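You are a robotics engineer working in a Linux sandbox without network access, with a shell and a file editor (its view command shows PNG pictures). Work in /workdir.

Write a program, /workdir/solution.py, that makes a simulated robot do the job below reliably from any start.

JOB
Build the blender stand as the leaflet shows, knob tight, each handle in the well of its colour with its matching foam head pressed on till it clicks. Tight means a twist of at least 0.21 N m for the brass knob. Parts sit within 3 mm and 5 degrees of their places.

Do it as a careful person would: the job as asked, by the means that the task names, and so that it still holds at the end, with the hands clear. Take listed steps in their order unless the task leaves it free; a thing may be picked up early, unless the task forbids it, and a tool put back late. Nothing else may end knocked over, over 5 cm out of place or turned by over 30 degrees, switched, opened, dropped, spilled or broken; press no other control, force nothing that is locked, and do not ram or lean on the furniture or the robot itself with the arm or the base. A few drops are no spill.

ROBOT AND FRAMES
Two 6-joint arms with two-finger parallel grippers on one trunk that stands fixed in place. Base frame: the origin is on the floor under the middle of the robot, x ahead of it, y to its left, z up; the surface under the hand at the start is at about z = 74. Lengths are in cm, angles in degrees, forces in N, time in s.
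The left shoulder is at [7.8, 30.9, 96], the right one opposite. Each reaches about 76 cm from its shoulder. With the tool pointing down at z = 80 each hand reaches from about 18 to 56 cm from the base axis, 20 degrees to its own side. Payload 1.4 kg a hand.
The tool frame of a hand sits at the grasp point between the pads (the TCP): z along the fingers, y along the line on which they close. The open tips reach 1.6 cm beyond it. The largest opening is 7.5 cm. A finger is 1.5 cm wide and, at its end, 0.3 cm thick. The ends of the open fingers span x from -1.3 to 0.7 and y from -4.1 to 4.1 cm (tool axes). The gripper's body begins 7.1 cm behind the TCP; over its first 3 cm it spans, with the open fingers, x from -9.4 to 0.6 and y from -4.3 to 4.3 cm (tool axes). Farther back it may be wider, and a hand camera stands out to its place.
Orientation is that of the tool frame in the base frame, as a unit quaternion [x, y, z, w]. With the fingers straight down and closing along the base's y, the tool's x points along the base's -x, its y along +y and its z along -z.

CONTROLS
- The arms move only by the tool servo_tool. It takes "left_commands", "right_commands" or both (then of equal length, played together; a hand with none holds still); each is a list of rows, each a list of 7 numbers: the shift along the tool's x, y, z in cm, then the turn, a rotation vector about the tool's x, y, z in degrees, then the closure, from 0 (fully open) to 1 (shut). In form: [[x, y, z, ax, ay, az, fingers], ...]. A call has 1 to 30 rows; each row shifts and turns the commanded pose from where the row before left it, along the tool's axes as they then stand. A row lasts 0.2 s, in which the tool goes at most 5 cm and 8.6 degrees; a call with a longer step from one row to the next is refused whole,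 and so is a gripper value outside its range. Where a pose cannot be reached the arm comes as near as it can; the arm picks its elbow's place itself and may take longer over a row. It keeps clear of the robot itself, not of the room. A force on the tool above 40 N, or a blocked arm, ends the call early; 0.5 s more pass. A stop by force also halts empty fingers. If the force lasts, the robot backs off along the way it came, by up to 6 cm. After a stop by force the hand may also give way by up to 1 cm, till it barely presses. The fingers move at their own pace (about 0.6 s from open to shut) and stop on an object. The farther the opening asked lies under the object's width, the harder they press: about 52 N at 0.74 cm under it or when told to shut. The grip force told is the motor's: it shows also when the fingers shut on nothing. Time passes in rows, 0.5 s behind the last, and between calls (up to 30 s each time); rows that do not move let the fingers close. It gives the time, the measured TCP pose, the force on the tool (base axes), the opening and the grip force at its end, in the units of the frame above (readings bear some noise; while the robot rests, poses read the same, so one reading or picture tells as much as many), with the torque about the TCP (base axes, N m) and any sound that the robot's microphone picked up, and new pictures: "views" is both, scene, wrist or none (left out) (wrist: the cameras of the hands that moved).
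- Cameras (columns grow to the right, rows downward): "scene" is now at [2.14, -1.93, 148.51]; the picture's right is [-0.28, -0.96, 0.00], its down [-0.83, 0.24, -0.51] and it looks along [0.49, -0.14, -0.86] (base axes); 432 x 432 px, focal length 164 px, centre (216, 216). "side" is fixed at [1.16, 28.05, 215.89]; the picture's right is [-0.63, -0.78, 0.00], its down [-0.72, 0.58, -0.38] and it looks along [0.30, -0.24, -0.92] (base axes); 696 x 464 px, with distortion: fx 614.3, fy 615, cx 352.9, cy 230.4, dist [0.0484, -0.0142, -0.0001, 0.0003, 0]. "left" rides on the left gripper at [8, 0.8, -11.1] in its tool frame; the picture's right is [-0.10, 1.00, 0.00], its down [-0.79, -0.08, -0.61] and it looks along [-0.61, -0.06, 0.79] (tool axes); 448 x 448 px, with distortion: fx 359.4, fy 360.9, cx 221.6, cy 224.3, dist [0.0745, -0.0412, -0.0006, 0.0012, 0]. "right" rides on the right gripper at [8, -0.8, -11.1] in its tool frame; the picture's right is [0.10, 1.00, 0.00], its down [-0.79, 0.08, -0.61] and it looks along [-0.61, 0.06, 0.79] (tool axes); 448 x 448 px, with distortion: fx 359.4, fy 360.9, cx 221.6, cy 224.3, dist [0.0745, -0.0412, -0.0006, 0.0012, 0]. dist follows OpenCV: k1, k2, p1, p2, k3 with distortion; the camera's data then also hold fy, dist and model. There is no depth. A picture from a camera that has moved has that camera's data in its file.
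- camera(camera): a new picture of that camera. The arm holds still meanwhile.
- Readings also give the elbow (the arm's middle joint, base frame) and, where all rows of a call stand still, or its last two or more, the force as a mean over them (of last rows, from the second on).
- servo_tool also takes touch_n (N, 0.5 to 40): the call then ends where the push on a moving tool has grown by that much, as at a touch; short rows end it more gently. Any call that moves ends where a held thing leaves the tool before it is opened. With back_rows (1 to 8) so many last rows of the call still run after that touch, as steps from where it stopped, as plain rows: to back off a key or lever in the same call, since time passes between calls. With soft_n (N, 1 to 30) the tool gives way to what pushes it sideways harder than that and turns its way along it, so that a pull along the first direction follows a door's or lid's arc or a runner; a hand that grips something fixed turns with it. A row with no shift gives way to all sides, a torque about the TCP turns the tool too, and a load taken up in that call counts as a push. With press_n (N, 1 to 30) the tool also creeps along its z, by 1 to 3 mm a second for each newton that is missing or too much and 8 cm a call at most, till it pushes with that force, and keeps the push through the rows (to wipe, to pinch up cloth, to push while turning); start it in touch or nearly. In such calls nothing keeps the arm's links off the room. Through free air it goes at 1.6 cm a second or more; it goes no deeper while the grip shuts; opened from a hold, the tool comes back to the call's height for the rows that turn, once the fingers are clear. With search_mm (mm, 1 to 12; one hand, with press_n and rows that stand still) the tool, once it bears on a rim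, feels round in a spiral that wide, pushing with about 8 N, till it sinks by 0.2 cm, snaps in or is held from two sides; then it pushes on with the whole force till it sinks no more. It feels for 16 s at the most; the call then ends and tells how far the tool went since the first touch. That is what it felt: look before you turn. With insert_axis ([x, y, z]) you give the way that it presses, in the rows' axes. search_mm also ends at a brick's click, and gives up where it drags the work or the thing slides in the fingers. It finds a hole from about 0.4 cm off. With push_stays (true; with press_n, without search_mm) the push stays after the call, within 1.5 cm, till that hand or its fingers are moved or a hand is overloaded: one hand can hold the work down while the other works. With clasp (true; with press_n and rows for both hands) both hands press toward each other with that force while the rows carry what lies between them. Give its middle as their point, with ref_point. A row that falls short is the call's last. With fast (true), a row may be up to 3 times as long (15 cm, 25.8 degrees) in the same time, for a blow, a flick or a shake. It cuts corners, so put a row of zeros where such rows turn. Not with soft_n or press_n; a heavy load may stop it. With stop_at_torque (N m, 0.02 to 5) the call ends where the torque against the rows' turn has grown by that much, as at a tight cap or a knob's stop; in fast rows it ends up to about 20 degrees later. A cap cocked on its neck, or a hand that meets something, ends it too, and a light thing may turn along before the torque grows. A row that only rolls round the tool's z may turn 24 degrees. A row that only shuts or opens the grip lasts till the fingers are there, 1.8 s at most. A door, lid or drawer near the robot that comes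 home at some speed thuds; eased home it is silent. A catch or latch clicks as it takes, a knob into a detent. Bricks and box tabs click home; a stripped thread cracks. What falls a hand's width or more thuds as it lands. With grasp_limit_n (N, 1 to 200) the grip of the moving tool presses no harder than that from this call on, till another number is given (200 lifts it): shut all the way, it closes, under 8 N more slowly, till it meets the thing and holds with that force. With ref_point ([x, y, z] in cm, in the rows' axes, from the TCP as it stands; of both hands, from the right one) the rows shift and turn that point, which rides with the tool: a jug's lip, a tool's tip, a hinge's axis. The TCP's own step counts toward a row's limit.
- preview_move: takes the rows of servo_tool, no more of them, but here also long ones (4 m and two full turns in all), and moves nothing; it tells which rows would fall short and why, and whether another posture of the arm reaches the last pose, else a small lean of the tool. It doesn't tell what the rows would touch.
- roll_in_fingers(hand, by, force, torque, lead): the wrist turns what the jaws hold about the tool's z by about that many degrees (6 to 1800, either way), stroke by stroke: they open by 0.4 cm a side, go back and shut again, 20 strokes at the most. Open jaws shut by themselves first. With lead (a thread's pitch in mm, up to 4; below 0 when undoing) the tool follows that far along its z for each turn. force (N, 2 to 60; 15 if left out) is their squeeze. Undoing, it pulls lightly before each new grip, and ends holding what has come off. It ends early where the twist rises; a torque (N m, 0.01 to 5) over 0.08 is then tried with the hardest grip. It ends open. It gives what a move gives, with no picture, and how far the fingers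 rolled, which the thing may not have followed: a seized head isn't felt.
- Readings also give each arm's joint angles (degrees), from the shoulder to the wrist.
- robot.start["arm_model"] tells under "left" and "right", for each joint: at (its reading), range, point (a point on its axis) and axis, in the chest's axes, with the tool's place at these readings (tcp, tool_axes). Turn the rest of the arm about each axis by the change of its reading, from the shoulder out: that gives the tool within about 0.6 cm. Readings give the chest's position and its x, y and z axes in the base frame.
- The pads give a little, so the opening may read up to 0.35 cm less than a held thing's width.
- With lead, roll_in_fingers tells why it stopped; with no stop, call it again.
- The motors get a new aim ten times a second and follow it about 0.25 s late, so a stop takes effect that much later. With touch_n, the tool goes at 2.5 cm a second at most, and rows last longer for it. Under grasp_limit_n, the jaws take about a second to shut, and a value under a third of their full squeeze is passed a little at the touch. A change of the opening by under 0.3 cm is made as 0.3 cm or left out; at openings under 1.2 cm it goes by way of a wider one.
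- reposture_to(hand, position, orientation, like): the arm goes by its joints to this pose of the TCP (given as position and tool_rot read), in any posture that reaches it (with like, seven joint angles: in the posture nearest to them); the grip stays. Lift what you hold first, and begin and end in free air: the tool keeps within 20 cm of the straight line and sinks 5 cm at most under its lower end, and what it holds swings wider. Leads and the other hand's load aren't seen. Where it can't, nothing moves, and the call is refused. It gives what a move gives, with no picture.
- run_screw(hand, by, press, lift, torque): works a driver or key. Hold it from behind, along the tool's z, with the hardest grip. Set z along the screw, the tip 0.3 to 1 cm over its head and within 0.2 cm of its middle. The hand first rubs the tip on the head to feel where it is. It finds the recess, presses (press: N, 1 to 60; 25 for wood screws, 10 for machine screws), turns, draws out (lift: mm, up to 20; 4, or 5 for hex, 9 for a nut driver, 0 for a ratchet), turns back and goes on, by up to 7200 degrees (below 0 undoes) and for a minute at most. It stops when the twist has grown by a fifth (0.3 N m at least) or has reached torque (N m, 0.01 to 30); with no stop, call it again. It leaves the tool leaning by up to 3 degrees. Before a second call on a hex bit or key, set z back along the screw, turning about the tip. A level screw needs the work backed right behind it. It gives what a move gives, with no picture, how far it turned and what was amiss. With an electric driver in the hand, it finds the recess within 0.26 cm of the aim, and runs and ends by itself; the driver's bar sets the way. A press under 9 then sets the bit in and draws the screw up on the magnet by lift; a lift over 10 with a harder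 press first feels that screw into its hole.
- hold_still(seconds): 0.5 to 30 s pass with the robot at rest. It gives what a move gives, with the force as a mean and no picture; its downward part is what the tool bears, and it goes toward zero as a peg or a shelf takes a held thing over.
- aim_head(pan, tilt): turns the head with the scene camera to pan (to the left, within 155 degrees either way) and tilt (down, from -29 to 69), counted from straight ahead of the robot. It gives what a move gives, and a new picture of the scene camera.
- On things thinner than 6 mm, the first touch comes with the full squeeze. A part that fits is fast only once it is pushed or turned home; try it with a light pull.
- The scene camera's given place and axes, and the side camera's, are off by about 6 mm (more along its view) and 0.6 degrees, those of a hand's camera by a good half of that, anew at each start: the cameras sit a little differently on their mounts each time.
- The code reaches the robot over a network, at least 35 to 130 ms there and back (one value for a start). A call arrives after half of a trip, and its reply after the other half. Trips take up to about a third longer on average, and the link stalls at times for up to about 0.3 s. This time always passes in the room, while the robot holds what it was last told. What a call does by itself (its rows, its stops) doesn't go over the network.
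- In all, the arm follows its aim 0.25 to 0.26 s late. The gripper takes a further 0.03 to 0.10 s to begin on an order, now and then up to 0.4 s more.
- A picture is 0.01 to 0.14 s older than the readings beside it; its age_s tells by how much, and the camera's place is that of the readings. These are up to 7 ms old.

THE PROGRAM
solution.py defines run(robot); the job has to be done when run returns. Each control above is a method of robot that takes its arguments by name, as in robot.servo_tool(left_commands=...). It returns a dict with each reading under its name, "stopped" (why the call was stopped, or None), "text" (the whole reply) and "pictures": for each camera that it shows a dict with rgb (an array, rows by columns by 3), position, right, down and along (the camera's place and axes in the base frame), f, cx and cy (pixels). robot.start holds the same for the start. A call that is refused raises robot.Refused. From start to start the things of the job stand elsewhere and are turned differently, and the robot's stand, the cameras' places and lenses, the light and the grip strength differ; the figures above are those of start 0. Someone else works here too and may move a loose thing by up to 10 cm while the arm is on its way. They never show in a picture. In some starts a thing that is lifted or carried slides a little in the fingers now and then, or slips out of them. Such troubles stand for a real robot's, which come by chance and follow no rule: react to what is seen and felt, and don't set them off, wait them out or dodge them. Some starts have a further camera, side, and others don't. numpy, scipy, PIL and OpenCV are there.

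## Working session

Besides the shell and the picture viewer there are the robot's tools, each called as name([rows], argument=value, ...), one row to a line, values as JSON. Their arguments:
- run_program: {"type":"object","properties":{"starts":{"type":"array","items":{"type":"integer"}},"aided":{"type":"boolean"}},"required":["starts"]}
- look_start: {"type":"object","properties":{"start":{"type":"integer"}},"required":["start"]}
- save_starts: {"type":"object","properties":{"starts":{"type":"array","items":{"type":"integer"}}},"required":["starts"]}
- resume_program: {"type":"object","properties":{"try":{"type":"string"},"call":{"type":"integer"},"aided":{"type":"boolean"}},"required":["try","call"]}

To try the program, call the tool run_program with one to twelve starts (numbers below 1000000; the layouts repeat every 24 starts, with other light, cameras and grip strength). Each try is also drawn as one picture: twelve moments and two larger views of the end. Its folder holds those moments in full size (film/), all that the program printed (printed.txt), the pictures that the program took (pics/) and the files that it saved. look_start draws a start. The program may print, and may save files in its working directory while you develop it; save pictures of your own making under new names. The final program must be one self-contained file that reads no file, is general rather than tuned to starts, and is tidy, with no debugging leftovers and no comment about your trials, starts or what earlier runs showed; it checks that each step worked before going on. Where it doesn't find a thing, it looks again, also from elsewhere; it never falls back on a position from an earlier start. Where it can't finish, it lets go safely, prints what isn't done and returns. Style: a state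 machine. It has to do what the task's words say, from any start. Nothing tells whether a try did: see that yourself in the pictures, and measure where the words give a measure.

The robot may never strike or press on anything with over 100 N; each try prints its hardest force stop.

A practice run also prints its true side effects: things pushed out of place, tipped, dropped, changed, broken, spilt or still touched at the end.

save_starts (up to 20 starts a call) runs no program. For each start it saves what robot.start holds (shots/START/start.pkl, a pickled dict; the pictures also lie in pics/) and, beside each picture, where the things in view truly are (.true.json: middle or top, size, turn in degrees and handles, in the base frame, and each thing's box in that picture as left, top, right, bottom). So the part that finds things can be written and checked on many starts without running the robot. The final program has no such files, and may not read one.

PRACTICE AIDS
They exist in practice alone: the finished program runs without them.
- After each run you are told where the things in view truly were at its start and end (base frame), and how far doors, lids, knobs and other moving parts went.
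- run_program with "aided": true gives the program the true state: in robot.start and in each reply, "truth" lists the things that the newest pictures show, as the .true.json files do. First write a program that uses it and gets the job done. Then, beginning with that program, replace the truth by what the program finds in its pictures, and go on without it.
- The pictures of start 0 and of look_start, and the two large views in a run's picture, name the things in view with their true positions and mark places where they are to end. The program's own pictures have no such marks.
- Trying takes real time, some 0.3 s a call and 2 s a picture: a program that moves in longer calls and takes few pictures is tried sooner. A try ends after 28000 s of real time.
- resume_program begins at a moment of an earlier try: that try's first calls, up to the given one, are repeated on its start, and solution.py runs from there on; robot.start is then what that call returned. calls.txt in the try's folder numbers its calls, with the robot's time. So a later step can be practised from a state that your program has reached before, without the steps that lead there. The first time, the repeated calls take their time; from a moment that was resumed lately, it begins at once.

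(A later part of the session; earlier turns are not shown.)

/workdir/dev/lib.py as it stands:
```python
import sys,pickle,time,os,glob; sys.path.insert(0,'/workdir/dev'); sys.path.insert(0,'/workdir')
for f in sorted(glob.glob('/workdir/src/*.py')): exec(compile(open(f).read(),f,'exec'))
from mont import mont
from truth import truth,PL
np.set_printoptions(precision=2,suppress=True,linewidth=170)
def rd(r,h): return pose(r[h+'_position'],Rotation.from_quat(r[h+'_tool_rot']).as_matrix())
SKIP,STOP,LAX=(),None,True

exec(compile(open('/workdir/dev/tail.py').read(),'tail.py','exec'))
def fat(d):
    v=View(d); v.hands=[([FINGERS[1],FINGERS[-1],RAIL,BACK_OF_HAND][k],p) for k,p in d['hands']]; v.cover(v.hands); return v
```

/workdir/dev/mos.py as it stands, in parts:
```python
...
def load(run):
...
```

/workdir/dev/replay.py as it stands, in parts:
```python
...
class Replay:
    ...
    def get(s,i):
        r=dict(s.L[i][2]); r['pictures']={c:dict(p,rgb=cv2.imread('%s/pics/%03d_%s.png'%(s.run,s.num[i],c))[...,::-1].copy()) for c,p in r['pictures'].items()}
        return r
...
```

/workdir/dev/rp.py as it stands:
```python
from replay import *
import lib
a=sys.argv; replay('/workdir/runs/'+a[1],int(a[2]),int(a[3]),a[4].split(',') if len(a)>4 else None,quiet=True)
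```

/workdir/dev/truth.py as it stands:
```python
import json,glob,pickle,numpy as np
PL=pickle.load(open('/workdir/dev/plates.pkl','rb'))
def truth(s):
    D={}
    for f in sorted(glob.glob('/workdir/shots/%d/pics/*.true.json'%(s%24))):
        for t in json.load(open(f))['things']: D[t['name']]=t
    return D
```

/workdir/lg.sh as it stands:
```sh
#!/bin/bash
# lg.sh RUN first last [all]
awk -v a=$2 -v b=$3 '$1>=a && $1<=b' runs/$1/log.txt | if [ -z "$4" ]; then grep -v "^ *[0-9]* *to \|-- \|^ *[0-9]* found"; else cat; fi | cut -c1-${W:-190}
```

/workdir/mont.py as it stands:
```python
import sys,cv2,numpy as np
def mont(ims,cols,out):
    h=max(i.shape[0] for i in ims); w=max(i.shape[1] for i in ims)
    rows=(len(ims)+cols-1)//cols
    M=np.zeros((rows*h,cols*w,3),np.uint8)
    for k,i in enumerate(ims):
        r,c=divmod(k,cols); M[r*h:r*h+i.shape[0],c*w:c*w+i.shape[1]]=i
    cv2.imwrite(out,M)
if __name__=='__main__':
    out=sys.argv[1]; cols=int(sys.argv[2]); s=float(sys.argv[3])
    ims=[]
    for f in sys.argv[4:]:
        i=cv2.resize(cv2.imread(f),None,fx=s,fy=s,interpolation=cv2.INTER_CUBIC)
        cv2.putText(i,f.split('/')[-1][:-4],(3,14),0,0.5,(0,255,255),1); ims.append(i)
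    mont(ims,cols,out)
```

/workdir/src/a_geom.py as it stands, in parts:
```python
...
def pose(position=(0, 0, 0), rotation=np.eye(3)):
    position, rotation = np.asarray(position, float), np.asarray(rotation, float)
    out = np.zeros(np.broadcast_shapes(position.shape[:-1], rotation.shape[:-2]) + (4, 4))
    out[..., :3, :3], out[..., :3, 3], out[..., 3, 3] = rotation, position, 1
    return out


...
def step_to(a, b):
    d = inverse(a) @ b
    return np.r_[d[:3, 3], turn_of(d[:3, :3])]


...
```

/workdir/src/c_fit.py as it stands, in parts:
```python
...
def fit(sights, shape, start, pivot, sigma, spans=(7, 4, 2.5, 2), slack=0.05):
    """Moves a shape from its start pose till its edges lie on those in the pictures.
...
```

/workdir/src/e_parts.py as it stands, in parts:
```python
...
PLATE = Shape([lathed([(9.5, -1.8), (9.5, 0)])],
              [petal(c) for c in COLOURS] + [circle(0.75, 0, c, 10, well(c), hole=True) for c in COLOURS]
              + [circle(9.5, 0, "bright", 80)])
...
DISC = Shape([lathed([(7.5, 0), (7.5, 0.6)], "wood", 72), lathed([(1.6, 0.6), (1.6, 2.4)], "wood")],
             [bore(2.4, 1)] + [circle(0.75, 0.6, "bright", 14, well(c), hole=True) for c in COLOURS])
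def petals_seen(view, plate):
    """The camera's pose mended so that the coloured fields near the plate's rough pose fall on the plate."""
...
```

```bash
cd /workdir && W=170 ./lg.sh 016_start18 270 692 | grep -v "observer\|hover\|^ *[0-9]* put\|pick" | cut -c1-165
```

```text
 271   stroke 1017.89 False T [-0.01 -0.01 0.09] F [-10.18 5.34 -0.17] miss [-0.36 0.02 0.14 -0.06 -0.70 0.02] gap 2.95
 276   stroke 1137.66 False T [0.08 0.00 0.11] F [-10.76 6.39 -0.09] miss [-0.30 0.02 0.10 -0.01 -0.13 0.00] gap 2.86
 281   stroke 1257.48 False T [0.04 0.02 0.11] F [-4.61 1.94 1.24] miss [-0.42 0.04 0.08 -0.15 -1.01 0.06] gap 2.88
 286   stroke 1377.55 False T [0.04 -0.10 0.11] F [-10.47 5.71 0.13] miss [-0.13 0.03 0.26 0.10 -0.71 -0.03] gap 2.95
 291   stroke 1497.37 False T [0.00 -0.05 0.12] F [-6.45 2.23 0.12] miss [-0.24 0.02 0.22 0.17 -0.75 -0.06] gap 2.86
 296   stroke 1617.02 False T [-0.02 -0.06 0.08] F [-11.01 5.37 -2.32] miss [-0.40 -0.03 0.12 0.15 -0.90 -0.05] gap 2.88
 301   stroke 1736.92 False T [0.01 0.03 0.08] F [-10.26 5.11 0.03] miss [-0.54 -0.03 0.09 0.03 -1.43 -0.00] gap 2.95
 306   stroke 1856.86 False T [0.04 -0.06 0.07] F [-4.14 0.48 -0.14] miss [-0.26 -0.07 0.29 0.18 -0.52 -0.06] gap 2.86
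 311   stroke 1976.86 False T [0.01 -0.14 0.09] F [-9.23 3.75 -0.15] miss [-0.50 -0.06 0.15 0.13 -1.28 -0.04] gap 2.86
 316   stroke 2096.59 False T [-0.01 -0.11 0.07] F [-11.41 5.98 0.05] miss [-0.50 -0.05 0.15 0.23 -1.10 -0.08] gap 2.95
 321    TEXT stopped in row 12 (left hand): the torque grew by the amount asked; the commanded pose is now the measured one [stopped in row 12 (left hand): the torqu
 321   stroke 2157.75 True T [-0.02 0.00 -0.14] F [0.60 -0.50 0.10] miss [0.11 -0.31 0.25 0.74 -0.14 -0.27] gap 2.86
 326    TEXT stopped in row 3 (left hand): the torque grew by the amount asked; the commanded pose is now the measured one [stopped in row 3 (left hand): the torque 
 326   stroke 2160.91 True T [-0.22 -0.09 -0.13] F [-9.50 9.20 -2.10] miss [-0.26 0.12 -0.22 0.76 -0.68 -0.28] gap 2.81
 331    TEXT stopped in row 3 (left hand): the torque grew by the amount asked; the commanded pose is now the measured one [stopped in row 3 (left hand): the torque 
 331   stroke 2162.31 True T [-0.22 -0.15 -0.26] F [-10.00 10.60 0.30] miss [0.07 0.07 0.10 0.25 0.16 -0.09] gap 2.90
 334 check knob [-0.06 0.01 0.01] slope 0.31 yaw -20.37 share 0.70 73 sz 0.03 [0.10 4.00]
 338 inspect teal handle [25.06 23.65 75.18] slope 0.62 yaw 0.02 share 0.94 89 like 0.67 [1.03 0.62 0.66 39.31 86.91] [1.55 1.61 1.59 0.91 1.04]
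 343 PRINT Trouble: the teal handle isn't where it was.
 348 inspect teal handle [25.06 23.63 75.20] slope 0.56 yaw 0.03 share 0.96 89 like 0.67 [0.52 0.56 0.70 48.94 71.05] [1.62 1.63 1.56 1.10 1.07]
 357 grasp: miss [0.02 0.14 0.04 -0.11 0.15 0.14] gap 2.44 of 2.50 force [-3.04 -7.63 1.58] moved [0.02 0.06 0.05 -0.17 0.03 -0.01]
 359 held [0.07 0.44 0.44 1.57 0.53 -0.14] share 0.95 73 gap 2.44
 365   sight: change [0.10 0.54 -0.28 -1.05 0.16 0.50] share 0.87 83 at [0.03 0.81 6.04 -0.54 0.18 0.36] [4.00 0.10]
 370   sight: change [-0.04 -0.00 -0.01 -0.37 0.15 0.22] share 0.81 72 at [-0.12 0.11 5.18 -0.27 0.23 0.13] [4.00 0.10]
 374   PECK 1
 381   PECK 2
 389   PECK 3
 396   PECK 4
 403   PECK 5
 406   sight: change [-0.06 -0.56 0.16 -4.07 0.37 -0.39] share 0.79 72 at [-0.02 -0.69 5.34 -4.09 0.44 -0.38] [0.10 0.10]
 411   PECK 6
 418   PECK 7
 425   PECK 8
 432   PECK 9
 438 PRINT Trouble: the teal handle doesn't go into its place.
 458 inspect blue handle [38.38 12.37 75.03] slope 7.09 yaw 0.54 share 0.75 78 like 0.67 [8.35 7.09 0.00 21.74 98.72] [1.37 1.42 1.38 1.22 0.82]
 462 PRINT Trouble: the blue handle isn't where it was.
 467 inspect blue handle [39.18 11.98 74.81] slope 0.00 yaw 0.00 share 0.74 72 like 0.63 [8.66 6.55 0.00 20.64 83.66] [1.33 1.35 1.37 1.11 0.75]
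 475 grasp: miss [0.04 0.01 -0.01 -0.14 0.04 -0.00] gap 2.46 of 2.50 force [1.60 2.28 1.95] moved [0.00 0.04 0.01 0.02 0.00 -0.15]
 477 held [-0.25 -0.22 0.29 -0.88 1.03 0.10] share 0.86 66 gap 2.46
 482   sight: change [0.19 0.07 0.14 -0.49 -0.34 -2.48] share 0.88 92 at [0.36 0.23 6.34 -0.12 -0.61 -2.86] [0.10 0.10]
 488   sight: change [0.08 -0.06 -0.05 -0.23 -0.56 -2.07] share 0.83 77 at [0.05 0.00 5.06 -0.12 -0.58 -1.76] [0.10 0.10]
 492   PECK 1
 498   PECK 2
 503   PECK 3
 508   PECK 4
 514   PECK 5
 516   sight: change [-0.48 0.12 -0.36 0.13 2.97 0.24] share 0.87 80 at [-0.46 0.15 4.81 -0.03 2.82 0.47] [0.10 0.10]
 520   PECK 6
 529   PECK 7
 536   PECK 8
 563 check blue handle [-0.05 -0.10 0.16] slope 1.58 yaw -15.12 share 0.97 30 sz 0.04 [0.10 4.00]
 568 inspect green handle [49.56 26.78 74.80] slope 0.01 yaw 0.00 share 0.99 82 like 0.66 [0.01 0.01 0.01 53.95 116.43] [1.65 1.64 1.64 0.85 0.72]
 575 grasp: miss [-0.29 -0.01 0.04 -0.04 -0.06 0.24] gap 2.44 of 2.50 force [-1.45 0.93 3.10] moved [-0.01 -0.03 0.07 0.01 -0.25 -0.04]
 577 held [-0.05 -0.10 -0.08 -0.62 -0.04 0.13] share 0.99 76 gap 2.44
 582   sight: change [0.21 0.06 -0.17 1.24 0.79 -0.53] share 0.93 84 at [0.32 0.06 5.80 1.13 0.50 -0.71] [4.00 0.10]
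 586   sight: change [0.07 -0.10 0.07 -0.89 -0.07 -0.31] share 0.91 73 at [0.10 -0.09 5.12 -0.91 -0.20 -0.45] [4.00 0.10]
 590   PECK 1
 596   PECK 2
 605   PECK 3
 637   PECK 1
 647   PECK 2
 651   PECK 3
 654   PECK 4
 657   PECK 5
 660   slid? [-1.92 0.15 0.13 0.63 9.17 -0.00] 0.25 7 was 0.29 10
 660   slid? [-4.50 0.32 2.11 2.37 31.99 0.07] 0.34 11 was 0.29 10
 660 PRINT Trouble: the green handle isn't in the hand as it should be.
 662 held [0.04 0.05 0.15 0.08 -0.32 0.02] share 0.94 15 gap 2.43
 666   slid? [2.00 0.00 0.35 -0.20 -14.94 0.21] 0.96 64 was 0.34 24
 666   slid? [2.01 0.00 0.35 -0.14 -14.98 0.17] 0.96 64 was 0.96 64
 666   sight: change [2.00 0.00 0.35 -0.20 -14.94 0.21] share 0.96 64 at [-2.37 -0.60 5.20 -1.33 -6.48 0.27] [4.00 0.10]
 668   sight: change [0.39 0.08 0.34 0.93 -1.60 -0.27] share 0.98 59 at [-3.56 -0.27 4.81 -0.00 -0.11 -0.15] [4.00 0.10]
 669   PECK 1
 671   PECK 2
 673   PECK 3
 675   PECK 4
 677   PECK 5
 679   sight: change [0.05 0.06 0.03 0.61 -0.33 -0.34] share 0.98 58 at [-3.54 -0.24 4.78 -0.10 -0.19 -0.29] [4.00 0.10]
 680   PECK 6
 682   PECK 7
 684   PECK 8
 686   PECK 9
 688 PRINT Trouble: the green handle doesn't go into its place.
 688 PRINT Trouble: the left arm can't follow a straight line.
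 688 PRINT Trouble: the left arm can't follow a straight line.
 688 PRINT Trouble: the left arm can't follow a straight line.
 688 PRINT Trouble: the left arm can't follow a straight line.
 688 PRINT Trouble: the left arm can't follow a straight line.
 688 PRINT Trouble: the left arm can't follow a straight line.
 688 PRINT Trouble: the left arm can't follow a straight line.
 688 PRINT Trouble: the left arm can't follow a straight line.
 689 PRINT Trouble: the left arm can't follow a straight line.
 691 PRINT Not done: teal handle, purple handle, pink handle, red handle, orange handle, yellow handle, green handle, teal head, blue head, purple head, pink head, r
 691 cpu 66.98 sim 1255.00
```

```bash
cd /workdir && W=170 ./lg.sh 016_start20 238 272 all | grep -v "slid\|^ *[0-9]* --"; for r in 0 4 9 13 18; do echo == $r; grep -n "turner" runs/016_start$r/log.txt | head -1 | cut -d: -f1 | while read n; do sed -n "$((n-7)),$((n+3))p" runs/016_start$r/log.txt | cut -c1-150; done; done
```

```text
 238   sight: change [-0.11 -0.33 -0.27 -1.40 -0.66 0.13] share 0.63 79 at [-0.11 -0.31 2.25 -1.38 -0.52 0.25] [0.10 0.10]
 239    to 2.05 [0.02 0.03 0.04 -0.14 0.12 0.18] F [-8.02 4.25 -2.38] T [-0.11 -0.02 0.01] rise 2.09
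 240    to 1.85 [0.12 -0.17 0.11 -0.17 -0.01 0.02] F [-8.92 5.07 -2.71] T [-0.05 0.06 0.04] rise 1.96
 241    to 1.65 [-0.02 0.01 -0.28 0.04 0.14 0.06] F [11.45 -7.00 0.45] T [-0.03 0.10 0.00] rise 1.37
 242   sight: change [0.09 -0.04 -0.03 -0.15 -0.12 0.46] share 0.66 83 at [0.08 -0.03 1.35 -0.12 0.01 0.52] [0.10 0.10]
 243    to 1.45 [-0.00 -0.01 -0.16 0.04 -0.01 -0.00] F [11.40 -6.56 0.74] T [0.02 0.11 0.08] rise 1.29
 244    to 1.05 [-0.00 0.04 -0.06 0.02 -0.02 -0.08] F [11.41 -7.01 1.06] T [-0.04 0.06 0.03] rise 1.00
 245    to 0.82 [0.03 -0.02 0.15 -0.06 -0.09 -0.09] F [3.38 -2.00 -0.54] T [-0.02 0.12 0.07] rise 0.97
 246    to 0.58 [-0.03 -0.05 0.31 -0.17 -0.18 -0.15] F [9.58 -5.38 5.04] T [-0.02 0.08 0.06] rise 0.96
 246   PECK 1
 247    to 1.46 [0.08 0.03 -0.06 0.09 -0.02 -0.10] F [-10.86 6.25 -3.24] T [-0.04 -0.03 0.06] rise 1.40
 248    to 1.95 [0.15 -0.06 0.10 0.04 -0.04 -0.16] F [-11.27 6.58 -3.39] T [-0.04 -0.05 0.08] rise 2.05
 249    to 1.75 [0.12 -0.01 -0.01 0.18 0.06 -0.10] F [2.90 -1.67 0.02] T [0.06 0.07 0.02] rise 1.73
 250    to 1.45 [0.09 -0.07 -0.13 0.14 -0.01 -0.18] F [11.20 -6.80 0.94] T [0.04 0.08 0.04] rise 1.32
 251    to 1.08 [0.09 -0.07 -0.09 0.17 0.01 -0.18] F [10.88 -6.64 1.64] T [0.07 0.09 0.08] rise 0.99
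 252    to 0.84 [0.04 -0.10 0.11 0.06 -0.02 -0.23] F [10.74 -6.38 2.89] T [0.02 0.09 -0.01] rise 0.97
 253    to 0.59 [0.09 -0.09 0.30 -0.18 -0.19 -0.16] F [9.34 -5.85 4.28] T [0.07 0.09 0.00] rise 0.95
 254    to 0.35 [0.14 -0.04 0.50 -0.17 -0.18 -0.11] F [2.88 -1.92 4.19] T [0.04 0.00 0.04] rise 0.90
 255   turner 50.00 -40.00
 257   stroke 39.74 False T [0.03 -0.08 0.07] F [-10.34 5.27 -2.80] miss [-0.10 0.06 -0.12 -0.09 -0.01 0.03] gap 2.86
 262   stroke 128.75 False T [0.03 -0.13 0.12] F [-9.52 5.16 2.09] miss [-0.00 0.11 -0.38 -0.38 0.08 0.13] gap 2.48
 267   stroke 218.77 False T [0.00 -0.08 0.08] F [-11.74 4.93 -2.45] miss [0.15 -0.35 -0.08 1.00 0.10 -0.34] gap 3.25
 272    TEXT stopped in row 13 (left hand): the held thing left the tool; the commanded pose is now the measured one [stopped in row 13 (left hand): the held thing left t
 272 PRINT Trouble: the left arm was stopped (stopped in row 13 (left hand): the held thing left the tool; the commanded pose is now the measured one).
== 0
 285    to 1.73 [0.02 -0.07 -0.36 0.12 0.26 0.15] F [8.36 -7.44 0.69] T [0.04 0.06 -0.06] rise 1.37
 286    to 1.45 [0.09 -0.01 -0.03 0.05 0.06 0.23] F [5.32 -4.69 -0.98] T [0.04 0.06 -0.08] rise 1.42
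 287    to 1.21 [0.10 0.04 -0.00 0.05 -0.13 0.25] F [10.38 -9.50 0.50] T [0.07 0.07 -0.06] rise 1.21
 288    to 0.99 [0.18 0.03 0.20 0.05 -0.28 0.22] F [4.61 -4.07 -0.30] T [0.05 0.06 0.00] rise 1.20
 289    to 0.78 [0.16 -0.05 0.21 0.12 -0.34 0.14] F [8.47 -7.14 2.07] T [0.05 0.08 -0.05] rise 0.99
 290    to 0.56 [0.17 0.03 0.34 0.08 -0.34 0.24] F [-0.62 0.50 1.49] T [0.02 0.00 0.00] rise 0.91
 291    to 0.35 [0.37 -0.00 0.24 0.13 -0.54 0.17] F [2.89 -2.70 7.91] T [0.07 0.04 -0.01] rise 0.72
 292   turner 40.00 -50.00
 294   stroke 49.74 False T [0.00 0.17 0.12] F [-9.12 6.66 -2.28] miss [-0.19 0.13 0.03 -0.23 -0.75 0.09] gap 2.97
 299   stroke 139.08 False T [0.07 0.10 0.13] F [-6.62 4.93 -2.41] miss [0.04 0.00 0.09 -0.02 0.40 0.01] gap 2.97
 304   stroke 228.32 False T [-0.04 -0.08 0.09] F [-9.03 7.09 -2.03] miss [-0.02 0.03 0.04 -0.15 0.01 0.07] gap 2.97
== 4
 242    to 1.71 [-0.08 0.06 -0.03 -0.25 0.02 -0.07] F [-2.69 -1.85 0.98] T [-0.04 0.02 0.06] rise 1.68
 243    to 1.45 [-0.06 0.16 0.02 -0.16 -0.02 -0.03] F [0.20 -0.76 2.11] T [-0.04 0.08 0.05] rise 1.47
 244    to 1.25 [-0.04 0.11 -0.01 -0.15 -0.04 -0.11] F [-0.39 -0.69 1.94] T [-0.06 0.05 0.07] rise 1.24
 245    to 1.02 [-0.02 0.07 -0.16 -0.06 -0.07 -0.14] F [0.42 -0.04 1.74] T [-0.05 0.05 0.01] rise 0.87
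 246    to 0.80 [0.01 0.10 0.05 -0.01 -0.13 -0.13] F [0.07 0.16 1.44] T [-0.06 0.05 0.01] rise 0.84
 247    to 0.57 [-0.05 0.13 0.02 0.03 -0.17 -0.09] F [1.46 0.64 3.52] T [-0.09 0.08 0.02] rise 0.62
 248    to 0.35 [-0.06 0.14 0.20 0.16 -0.36 -0.07] F [4.16 2.24 7.85] T [-0.16 0.16 0.01] rise 0.67
 249   turner 60.00 -60.00
 251   stroke 59.38 False T [-0.09 0.09 0.11] F [-3.37 -2.54 0.48] miss [0.04 0.21 -0.02 -0.52 -0.29 0.18] gap 2.90
 256   stroke 179.20 False T [-0.03 0.02 0.10] F [-5.71 -5.68 0.03] miss [-0.16 0.24 -0.01 -0.40 -0.88 0.15] gap 2.92
 261   stroke 298.68 False T [-0.06 0.04 0.09] F [-6.23 -4.90 0.08] miss [-0.17 0.25 0.00 -0.46 -0.16 0.16] gap 2.95
== 9
 251    to 1.64 [-0.13 0.05 -0.16 0.10 0.30 -0.10] F [3.59 -2.44 0.89] T [0.01 0.02 -0.03] rise 1.49
 252    to 1.45 [0.01 0.04 0.02 0.06 0.21 0.00] F [-0.95 -0.06 0.66] T [0.01 0.11 -0.03] rise 1.47
 253    to 1.24 [0.01 0.01 0.18 0.07 0.24 -0.01] F [-7.43 4.74 -1.13] T [0.07 0.06 -0.04] rise 1.43
 254    to 1.02 [0.01 -0.03 -0.27 -0.23 0.03 0.01] F [10.57 -6.68 0.04] T [0.11 0.06 -0.05] rise 0.75
 255    to 0.80 [0.00 0.04 -0.11 -0.08 0.03 0.05] F [7.68 -5.52 -0.53] T [0.30 -0.04 -0.02] rise 0.69
 256    to 0.57 [-0.03 -0.04 0.02 -0.23 -0.22 -0.05] F [9.28 -6.41 3.13] T [0.29 0.11 -0.03] rise 0.62
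 257    to 0.35 [0.01 -0.01 0.14 -0.05 -0.02 -0.01] F [-11.41 6.00 -0.02] T [0.05 -0.29 -0.06] rise 0.49
 258   turner 55.00 -55.00
 260   stroke 54.42 False T [0.04 0.10 0.09] F [-6.12 2.03 -0.44] miss [-0.02 -0.01 -0.13 0.14 0.11 -0.06] gap 2.86
 265   stroke 164.41 False T [0.06 0.03 0.10] F [-11.74 4.45 -0.33] miss [-0.17 0.01 0.14 -0.13 -0.45 0.06] gap 2.94
 270   stroke 273.98 False T [-0.02 -0.01 0.08] F [-11.30 4.82 0.07] miss [-0.09 -0.02 -0.03 -0.03 -0.21 0.02] gap 2.92
== 13
 242    to 1.69 [-0.12 -0.04 0.07 0.01 -0.02 -0.19] F [3.26 1.43 1.06] T [-0.03 0.07 -0.04] rise 1.77
 243    to 1.45 [-0.16 -0.09 -0.01 0.03 -0.05 -0.27] F [1.57 1.01 1.48] T [-0.05 0.06 -0.06] rise 1.44
 244    to 1.23 [-0.10 -0.03 0.02 0.19 -0.17 0.00] F [-0.71 -0.19 1.89] T [-0.09 0.07 -0.07] rise 1.25
 245    to 1.01 [-0.13 -0.01 0.05 0.21 -0.16 0.07] F [-0.87 -0.11 1.89] T [-0.08 0.14 -0.08] rise 1.06
 246    to 0.79 [-0.09 0.07 0.01 0.16 -0.07 0.23] F [-1.15 -0.20 1.79] T [-0.01 0.04 -0.03] rise 0.80
 247    to 0.57 [-0.09 -0.01 0.14 0.19 0.02 0.18] F [-0.64 -0.23 2.03] T [-0.05 0.09 -0.04] rise 0.71
 248    to 0.35 [-0.04 0.02 0.20 0.20 -0.01 0.19] F [0.86 0.08 7.24] T [0.00 0.18 -0.06] rise 0.66
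 249   turner 60.00 -60.00
 251   stroke 59.56 False T [0.03 0.02 0.12] F [-6.41 -4.78 -0.40] miss [0.06 0.09 -0.04 -0.06 0.15 0.03] gap 2.86
 256   stroke 179.19 False T [0.01 0.01 0.06] F [-5.99 -5.37 -1.15] miss [-0.05 0.14 0.02 -0.20 -0.01 0.09] gap 2.94
 261   stroke 299.17 False T [0.07 -0.03 0.13] F [-5.94 -5.29 -1.00] miss [-0.18 0.13 0.03 0.01 -0.54 -0.00] gap 2.86
== 18
 222 -- screw_on knob
 223    to 1.45 [-0.09 0.20 0.05 0.11 -0.08 -0.05] F [8.08 -6.92 0.09] T [0.09 0.02 -0.01] rise 1.50
 224    to 1.27 [-0.02 -0.05 0.13 0.07 -0.35 -0.15] F [-2.04 2.40 -1.52] T [0.01 0.02 -0.05] rise 1.40
 225    to 1.04 [-0.03 0.09 0.21 0.01 -0.15 0.00] F [0.13 -0.05 1.81] T [0.09 0.04 -0.02] rise 1.25
 226    to 0.81 [0.00 -0.06 0.12 -0.03 -0.18 -0.09] F [-0.47 1.04 2.03] T [0.06 0.02 -0.04] rise 0.93
 227    to 0.58 [0.01 0.01 0.09 0.09 -0.13 0.02] F [-0.40 0.85 1.88] T [0.08 0.02 -0.03] rise 0.67
 228    to 0.35 [-0.07 0.01 0.12 0.12 0.00 0.06] F [4.59 -3.09 6.91] T [0.08 0.13 -0.08] rise 0.58
 229   turner 60.00 -60.00
 231   stroke 59.45 False T [0.09 0.02 0.12] F [-9.73 6.73 -2.90] miss [0.09 0.15 -0.08 -0.23 0.34 0.08] gap 2.86
 236   stroke 179.24 False T [0.07 -0.05 0.13] F [-10.28 6.99 0.54] miss [-0.06 0.19 0.01 -0.23 0.10 0.08] gap 2.92
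 241   stroke 298.76 False T [0.02 -0.05 0.11] F [-1.65 0.63 1.46] miss [0.01 0.20 -0.05 -0.42 0.09 0.15] gap 2.95
```

View /workdir/runs/016_start20/film.png

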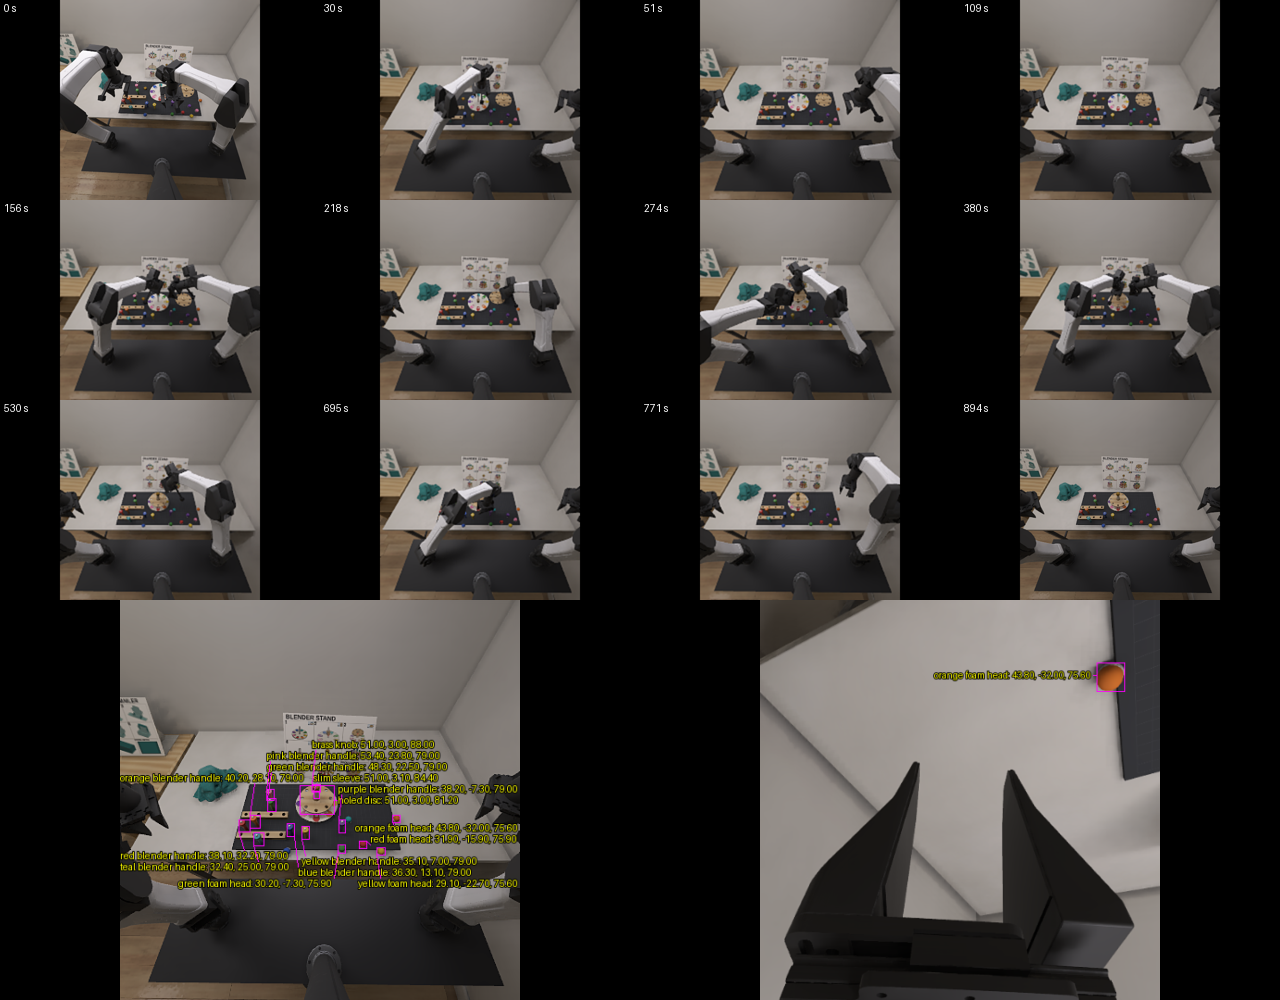

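```bash
cd /workdir/dev && python rp.py 016_start18 335 490 inspect,hover,held,sight
```

```text
Trouble: the teal handle isn't where it was.
Trouble: the teal handle doesn't go into its place.
Trouble: the blue handle isn't where it was.
```

View /workdir/v/show.png

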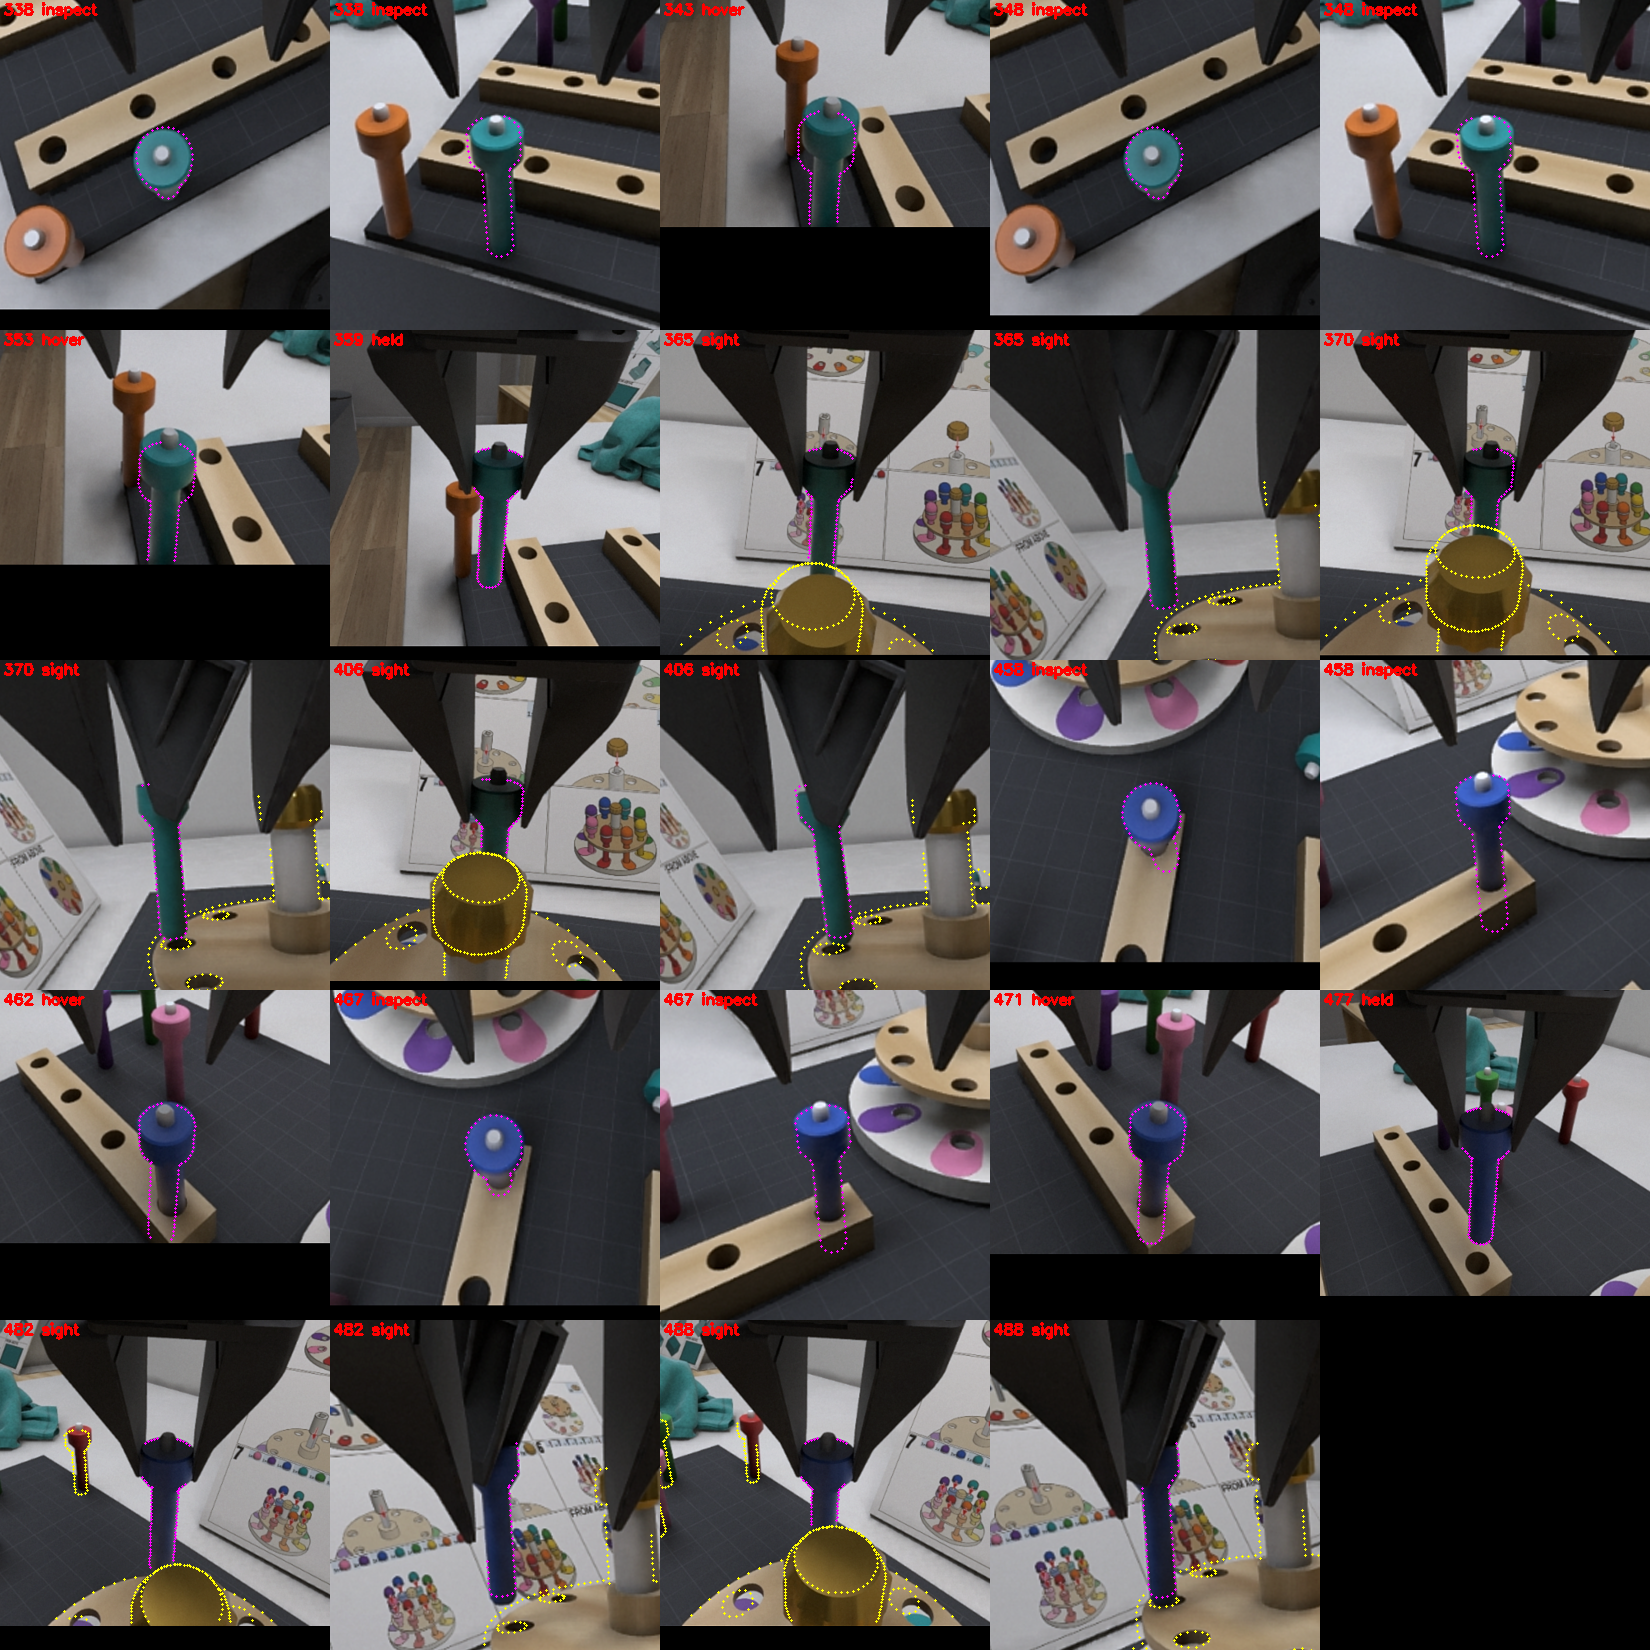

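```bash
cd /workdir && for r in 0 4 9 13 18 20; do echo == $r; grep -h " plate \|check disc\|check sleeve\|check knob\|True T" runs/016_start$r/log.txt | cut -c1-175; done; cat runs/016_start18/printed.txt | head -20; ls runs/016_start18/film; ls shots | head -30
```

```text
== 0
  52 plate [46.15 -6.63 76.58] 0.48 17 [[-0.13 0.06 0.29 0.04 -1.60 1.40] [0.72 0.21 -0.06 -0.64 0.97 -0.52]]
 153 -- check disc
 154 check disc [0.01 0.00 0.08] slope 0.42 yaw -0.53 share 0.90 210 sz 0.01 [0.10 0.10]
 253 -- check sleeve
 254 check sleeve [0.02 0.01 0.07] slope 0.12 yaw 0.07 share 0.98 99 sz 0.01 [0.10 0.10]
 414   stroke 2164.97 True T [-0.01 -0.04 -0.14] F [-9.10 8.50 0.00] miss [-0.08 0.02 0.01 0.02 -0.63 -0.01] gap 2.89
 419   stroke 2170.14 True T [-0.29 -0.05 -0.20] F [-9.60 11.10 -4.70] miss [-0.38 0.13 -0.45 0.64 -0.62 -0.28] gap 2.89
 424   stroke 2171.73 True T [-0.30 -0.09 -0.21] F [-8.70 10.10 -4.30] miss [-0.24 0.08 -0.32 0.51 -0.41 -0.23] gap 2.89
 443   stroke 3.10 True T [-0.04 0.05 -0.19] F [-1.80 -0.60 0.70] miss [-0.15 -0.07 -0.05 0.39 -0.47 -0.10] gap 2.86
 448   stroke 4.97 True T [-0.03 -0.29 -0.21] F [0.80 0.40 -1.10] miss [-0.01 0.04 0.06 0.00 0.22 0.00] gap 2.89
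 453   stroke 7.55 True T [0.10 -0.31 -0.30] F [-11.40 -3.80 0.90] miss [-0.12 0.03 0.01 0.21 -0.50 -0.06] gap 2.89
 455 -- check knob
 456 check knob [0.01 -0.03 0.07] slope 0.19 yaw -1.16 share 0.86 89 sz 0.03 [4.00 0.10]
== 4
  52 plate [45.36 -8.78 76.59] -2.79 17 [[-3.11 0.51 -0.29 -2.20 -2.35 -0.91] [-2.03 0.28 0.37 3.49 1.42 -2.02]]
 151 -- check disc
 152 check disc [0.02 0.02 0.09] slope 0.46 yaw 0.16 share 0.84 216 sz 0.01 [0.10 0.10]
 197 -- check sleeve
 198 check sleeve [0.07 0.00 0.06] slope 0.12 yaw -0.53 share 0.99 97 sz 0.01 [0.10 0.10]
 341   stroke 2170.82 True T [0.03 0.04 -0.18] F [0.20 1.20 -0.10] miss [-0.12 0.14 -0.01 -0.01 -0.02 0.00] gap 2.95
 346   stroke 2188.41 True T [0.12 -0.32 -0.25] F [-8.80 -4.30 -2.90] miss [0.47 0.10 -0.19 -0.70 0.26 0.25] gap 2.83
 351   stroke 2215.69 True T [0.05 -0.17 -0.11] F [-4.90 -1.10 -1.60] miss [-0.18 0.02 -0.03 -0.06 -0.82 0.02] gap 2.81
 353 -- check knob
 354 check knob [-0.07 0.00 0.07] slope 0.24 yaw -9.91 share 0.82 88 sz 0.02 [4.00 0.10]
== 9
  52 plate [51.94 2.83 76.60] -0.44 16 [[0.68 0.21 -0.03 -2.00 1.90 1.23] [-0.99 0.22 0.03 -1.08 -0.98 2.61]]
 149 -- check disc
 150 check disc [0.05 0.04 0.09] slope 0.35 yaw 0.23 share 0.94 174 sz 0.01 [0.10 0.10]
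 195 -- check sleeve
 196 check sleeve [0.00 -0.02 0.07] slope 0.31 yaw -0.02 share 0.95 104 sz 0.01 [0.10 0.10]
 360   stroke 2177.92 True T [-0.04 -0.06 -0.26] F [-7.50 6.00 0.20] miss [0.20 0.23 0.13 -0.28 0.37 0.12] gap 2.92
 365   stroke 2182.05 True T [-0.15 -0.30 -0.12] F [-8.90 7.40 0.40] miss [-0.13 0.13 0.10 0.21 -0.23 -0.09] gap 2.82
 370   stroke 2185.61 True T [-0.10 -0.28 -0.29] F [-11.70 8.40 -4.70] miss [-0.11 0.13 -0.19 -0.05 -0.18 0.02] gap 2.82
 372 -- check knob
 373 check knob [-0.04 0.18 0.15] slope 0.28 yaw 15.48 share 0.81 84 sz 0.02 [0.10 4.00]
== 13
  52 plate [45.66 -11.85 76.59] 0.25 17 [[0.46 0.41 0.71 1.01 0.05 -0.54] [-0.31 0.18 0.13 0.67 -1.40 -1.92]]
 154 -- check disc
 155 check disc [0.04 -0.01 0.09] slope 0.39 yaw -0.67 share 0.88 232 sz 0.01 [0.10 0.10]
 205 -- check sleeve
 206 check sleeve [0.05 0.02 0.05] slope 0.06 yaw 0.16 share 0.98 91 sz 0.01 [0.10 0.10]
 341   stroke 2196.08 True T [0.00 0.00 -0.16] F [5.10 3.20 1.30] miss [0.05 -0.01 -0.07 0.78 0.56 -0.36] gap 2.94
 346   stroke 2216.80 True T [0.04 -0.02 -0.02] F [-0.70 0.30 -0.60] miss [0.34 0.08 -0.35 0.04 -0.17 -0.02] gap 2.83
 351   stroke 2219.10 True T [0.06 -0.22 -0.31] F [-8.30 -1.90 -2.50] miss [0.24 0.13 -0.23 0.10 0.06 -0.04] gap 2.92
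 353 -- check knob
 354 check knob [-0.00 -0.03 0.05] slope 0.19 yaw 4.47 share 0.85 85 sz 0.02 [4.00 0.10]
== 18
  52 plate [45.04 -2.49 76.60] -0.62 17 [[-0.17 0.44 0.16 1.73 0.66 0.15] [-0.60 0.38 0.45 3.01 1.71 4.08]]
 154 -- check disc
 155 check disc [-0.01 -0.00 0.09] slope 0.56 yaw 0.18 share 0.88 190 sz 0.01 [0.10 0.10]
 199 -- check sleeve
 200 check sleeve [0.03 -0.02 0.07] slope 0.06 yaw -0.19 share 0.97 109 sz 0.01 [0.10 0.10]
 321   stroke 2157.75 True T [-0.02 0.00 -0.14] F [0.60 -0.50 0.10] miss [0.11 -0.31 0.25 0.74 -0.14 -0.27] gap 2.86
 326   stroke 2160.91 True T [-0.22 -0.09 -0.13] F [-9.50 9.20 -2.10] miss [-0.26 0.12 -0.22 0.76 -0.68 -0.28] gap 2.81
 331   stroke 2162.31 True T [-0.22 -0.15 -0.26] F [-10.00 10.60 0.30] miss [0.07 0.07 0.10 0.25 0.16 -0.09] gap 2.90
 333 -- check knob
 334 check knob [-0.06 0.01 0.01] slope 0.31 yaw -20.37 share 0.70 73 sz 0.03 [0.10 4.00]
== 20
  52 plate [50.51 2.02 76.59] -1.35 16 [[-0.99 0.11 0.25 -0.50 0.62 2.08] [-0.79 0.71 0.02 3.18 1.02 -4.64]]
 173 -- check disc
 174 check disc [0.07 0.03 0.08] slope 0.20 yaw 0.36 share 0.87 167 sz 0.01 [0.10 0.10]
 217 -- check sleeve
 218 check sleeve [0.09 0.03 0.05] slope 0.09 yaw 0.24 share 0.97 94 sz 0.01 [0.10 0.10]
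00_0s.png
01_33s.png
02_66s.png
03_141s.png
04_201s.png
05_281s.png
06_436s.png
07_607s.png
08_794s.png
09_929s.png
10_1085s.png
11_1255s.png
0
1
10
11
12
13
14
15
16
17
18
19
2
20
21
22
23
3
4
5
6
7
8
9
```

```bash
cd /workdir && ls shots/18 shots/18/pics && python -c "
import json,glob
for s in (18,9,4):
    for f in sorted(glob.glob('shots/%d/pics/*scene*.true.json'%s))[:1]:
        d=json.load(open(f)); 
        for t in (d if isinstance(d,list) else d.get('things',d))[:3]: print(s,t)
" | cut -c1-300; cat dev/lib.py | head -40; cat dev/dump.py
```

```text
shots/18:
pics
start.pkl

shots/18/pics:
000_left.json
000_left.png
000_left.true.json
000_right.json
000_right.png
000_right.true.json
000_scene.json
000_scene.png
000_scene.true.json
000_side.json
000_side.png
000_side.true.json
18 {'name': 'thick spacer', 'centre': [47.4, 14.9, 76.5], 'size': [2.8, 2.8, 3.4], 'yaw': 1.0, 'tilt': 0, 'foot_top_z': [74.8, 78.2], 'box': [167, 193, 175, 202]}
18 {'name': 'holed disc', 'centre': [46.4, -20.2, 76.0], 'size': [15.0, 15.0, 2.4], 'yaw': 0.0, 'tilt': 0, 'foot_top_z': [74.8, 77.2], 'box': [229, 180, 261, 207]}
18 {'name': 'slim sleeve', 'centre': [58.0, 16.0, 76.8], 'size': [2.2, 2.2, 4.0], 'yaw': 15.0, 'tilt': 0, 'foot_top_z': [74.8, 78.8], 'box': [165, 175, 171, 183]}
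9 {'name': 'thick spacer', 'centre': [61.9, 27.7, 76.5], 'size': [2.8, 2.8, 3.4], 'yaw': -92.0, 'tilt': 0, 'foot_top_z': [74.8, 78.2], 'box': [171, 179, 178, 189]}
9 {'name': 'holed disc', 'centre': [54.1, -22.0, 76.0], 'size': [15.0, 15.0, 2.4], 'yaw': -38.0, 'tilt': 0, 'foot_top_z': [74.8, 77.2], 'box': [281, 198, 308, 229]}
9 {'name': 'slim sleeve', 'centre': [47.7, 29.2, 76.8], 'size': [2.2, 2.2, 4.0], 'yaw': 32.0, 'tilt': 0, 'foot_top_z': [74.8, 78.8], 'box': [159, 205, 166, 213]}
4 {'name': 'thick spacer', 'centre': [58.5, 18.7, 76.5], 'size': [2.8, 2.8, 3.4], 'yaw': -147.0, 'tilt': 0, 'foot_top_z': [74.8, 78.2], 'box': [173, 178, 179, 187]}
4 {'name': 'holed disc', 'centre': [49.5, -30.5, 76.0], 'size': [15.0, 15.0, 2.4], 'yaw': -90.0, 'tilt': 0, 'foot_top_z': [74.8, 77.2], 'box': [261, 195, 293, 212]}
4 {'name': 'slim sleeve', 'centre': [52.0, 23.5, 76.8], 'size': [2.2, 2.2, 4.0], 'yaw': -166.0, 'tilt': 0, 'foot_top_z': [74.8, 78.8], 'box': [161, 189, 168, 198]}
import sys,pickle,time,os,glob; sys.path.insert(0,'/workdir/dev'); sys.path.insert(0,'/workdir')
for f in sorted(glob.glob('/workdir/src/*.py')): exec(compile(open(f).read(),f,'exec'))
from mont import mont
from truth import truth,PL
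np.set_printoptions(precision=2,suppress=True,linewidth=170)
def rd(r,h): return pose(r[h+'_position'],Rotation.from_quat(r[h+'_tool_rot']).as_matrix())
SKIP,STOP,LAX=(),None,True

exec(compile(open('/workdir/dev/tail.py').read(),'tail.py','exec'))
def fat(d):
    v=View(d); v.hands=[([FINGERS[1],FINGERS[-1],RAIL,BACK_OF_HAND][k],p) for k,p in d['hands']]; v.cover(v.hands); return v
"""dump.py OUT RUN... : the views of all fits in some tries, compactly"""
from replay import *
import lib
vars(lib)['log']=lambda *a:None
out=[]
def slim(v):
    return dict(rgb=np.clip(v.rgb,0,255).astype(np.uint8),position=v.eye,right=v.pose[:3,0],down=v.pose[:3,1],along=v.pose[:3,2],f=v.focal[0],fy=v.focal[1],cx=v.centre[0],cy=v.centre[1],dist=v.dist,hands=[(k,p) for s,p in v.hands for k,t in enumerate([FINGERS[1],FINGERS[-1],RAIL,BACK_OF_HAND]) if s is t])
for run in sys.argv[2:]:
    job=Job(Replay('/workdir/runs/'+run))
    DEV['show']=lambda tag,views,shape,place,others: out.append((run,DEV['n'],tag,job.part.name,[slim(v) for v in views],place.copy(),job.bench.plate))
    try: job.run()
    except End: pass
    except Exception as e: print(run,repr(e))
pickle.dump(out,open(sys.argv[1],'wb'))
```

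```bash
cd /workdir/dev && (python dump.py /workdir/d16a.pkl 016_start18 016_start20 016_start9 > /tmp/da.txt 2>&1 &) ; python dump.py /workdir/d16b.pkl 016_start0 016_start4 016_start13 > /tmp/db.txt 2>&1; sleep 45; ls -la /workdir/d16*.pkl; tail -2 /tmp/da.txt
```

```text
-rw-r--r-- 1 agent agent 315110251 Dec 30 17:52 /workdir/d16a.pkl
-rw-r--r-- 1 agent agent 586756460 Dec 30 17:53 /workdir/d16b.pkl
Trouble: no way to take the teal head.
Not done: teal head, purple head, pink head, red head, yellow head.
```

```bash
cd /workdir/dev && cat > t10.py <<'E'
from lib import *
import lib
for f in ('/workdir/d16a.pkl','/workdir/d16b.pkl'):
    D=pickle.load(open(f,'rb')); last=None; 
    for run,n,tag,name,views,place,plate in D:
        if run!=last: print('==',run); last=run; nn=-100
        if tag!='check' or n-nn<60: continue
        out=[]
        for d in views:
            v=fat(d); p=petals_seen(v,plate)
            r=fit([(v,v.hands+[(DISC,plate@pose(3.4*Z))]*(name!='spacer'))],PLATE,p,p,[1,1,.1,.3,.3,10],(12,7,4,2.5,2))
            if r.count>40: out.append('%s n%d'%(np.round(step_to(plate,r.pose)[[0,1,5]],2),r.count))
        if out: print(n,name,*out); nn=n
    del D
E
python t10.py
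```

```text
== 016_start18
106 spacer [-0.04  0.01 -0.12] n61
563 blue handle [-0.35  0.16 -2.69] n72
== 016_start20
106 spacer [-0.   -0.    0.04] n78
== 016_start9
105 spacer [-0.03 -0.01  0.15] n65
631 green handle [-0.03 -0.04 -1.51] n66
924 pink handle [-0.04  0.02 -0.56] n80 [-0.03 -0.08 -1.63] n55
1014 red handle [-0.31 -0.2  -1.35] n58
1369 pink head [ 0.02 -0.02 -1.03] n49
1487 red head [ 0.04 -0.03 -0.79] n47
== 016_start0
105 spacer [-0.01 -0.    0.06] n77
603 blue handle [-0.05  0.14  1.36] n43
782 orange handle [-0.12 -0.1  -0.17] n135
1213 orange head [-0.    0.02 -0.36] n54
== 016_start4
103 spacer [-0.   -0.01  0.06] n56
660 pink handle [-0.05  0.03 -0.29] n60 [-0.    0.01  0.27] n52
834 red handle [0.   0.01 0.2 ] n55
1110 purple head [-0.01  0.03  0.35] n53
1219 pink head [-0.01  0.02  0.32] n52
1281 orange head [ 0.07  0.02 -0.3 ] n43
== 016_start13
106 spacer [-0.14 -0.09  1.45] n90
510 blue handle [-0.07  0.09 -0.26] n109
611 purple handle [-0.12  0.14  0.01] n131
768 pink handle [-0.1  -0.09 -0.01] n71
1137 purple head [ 0.01 -0.    0.19] n64
1216 pink head [-0.44  0.1  -0.17] n42
```

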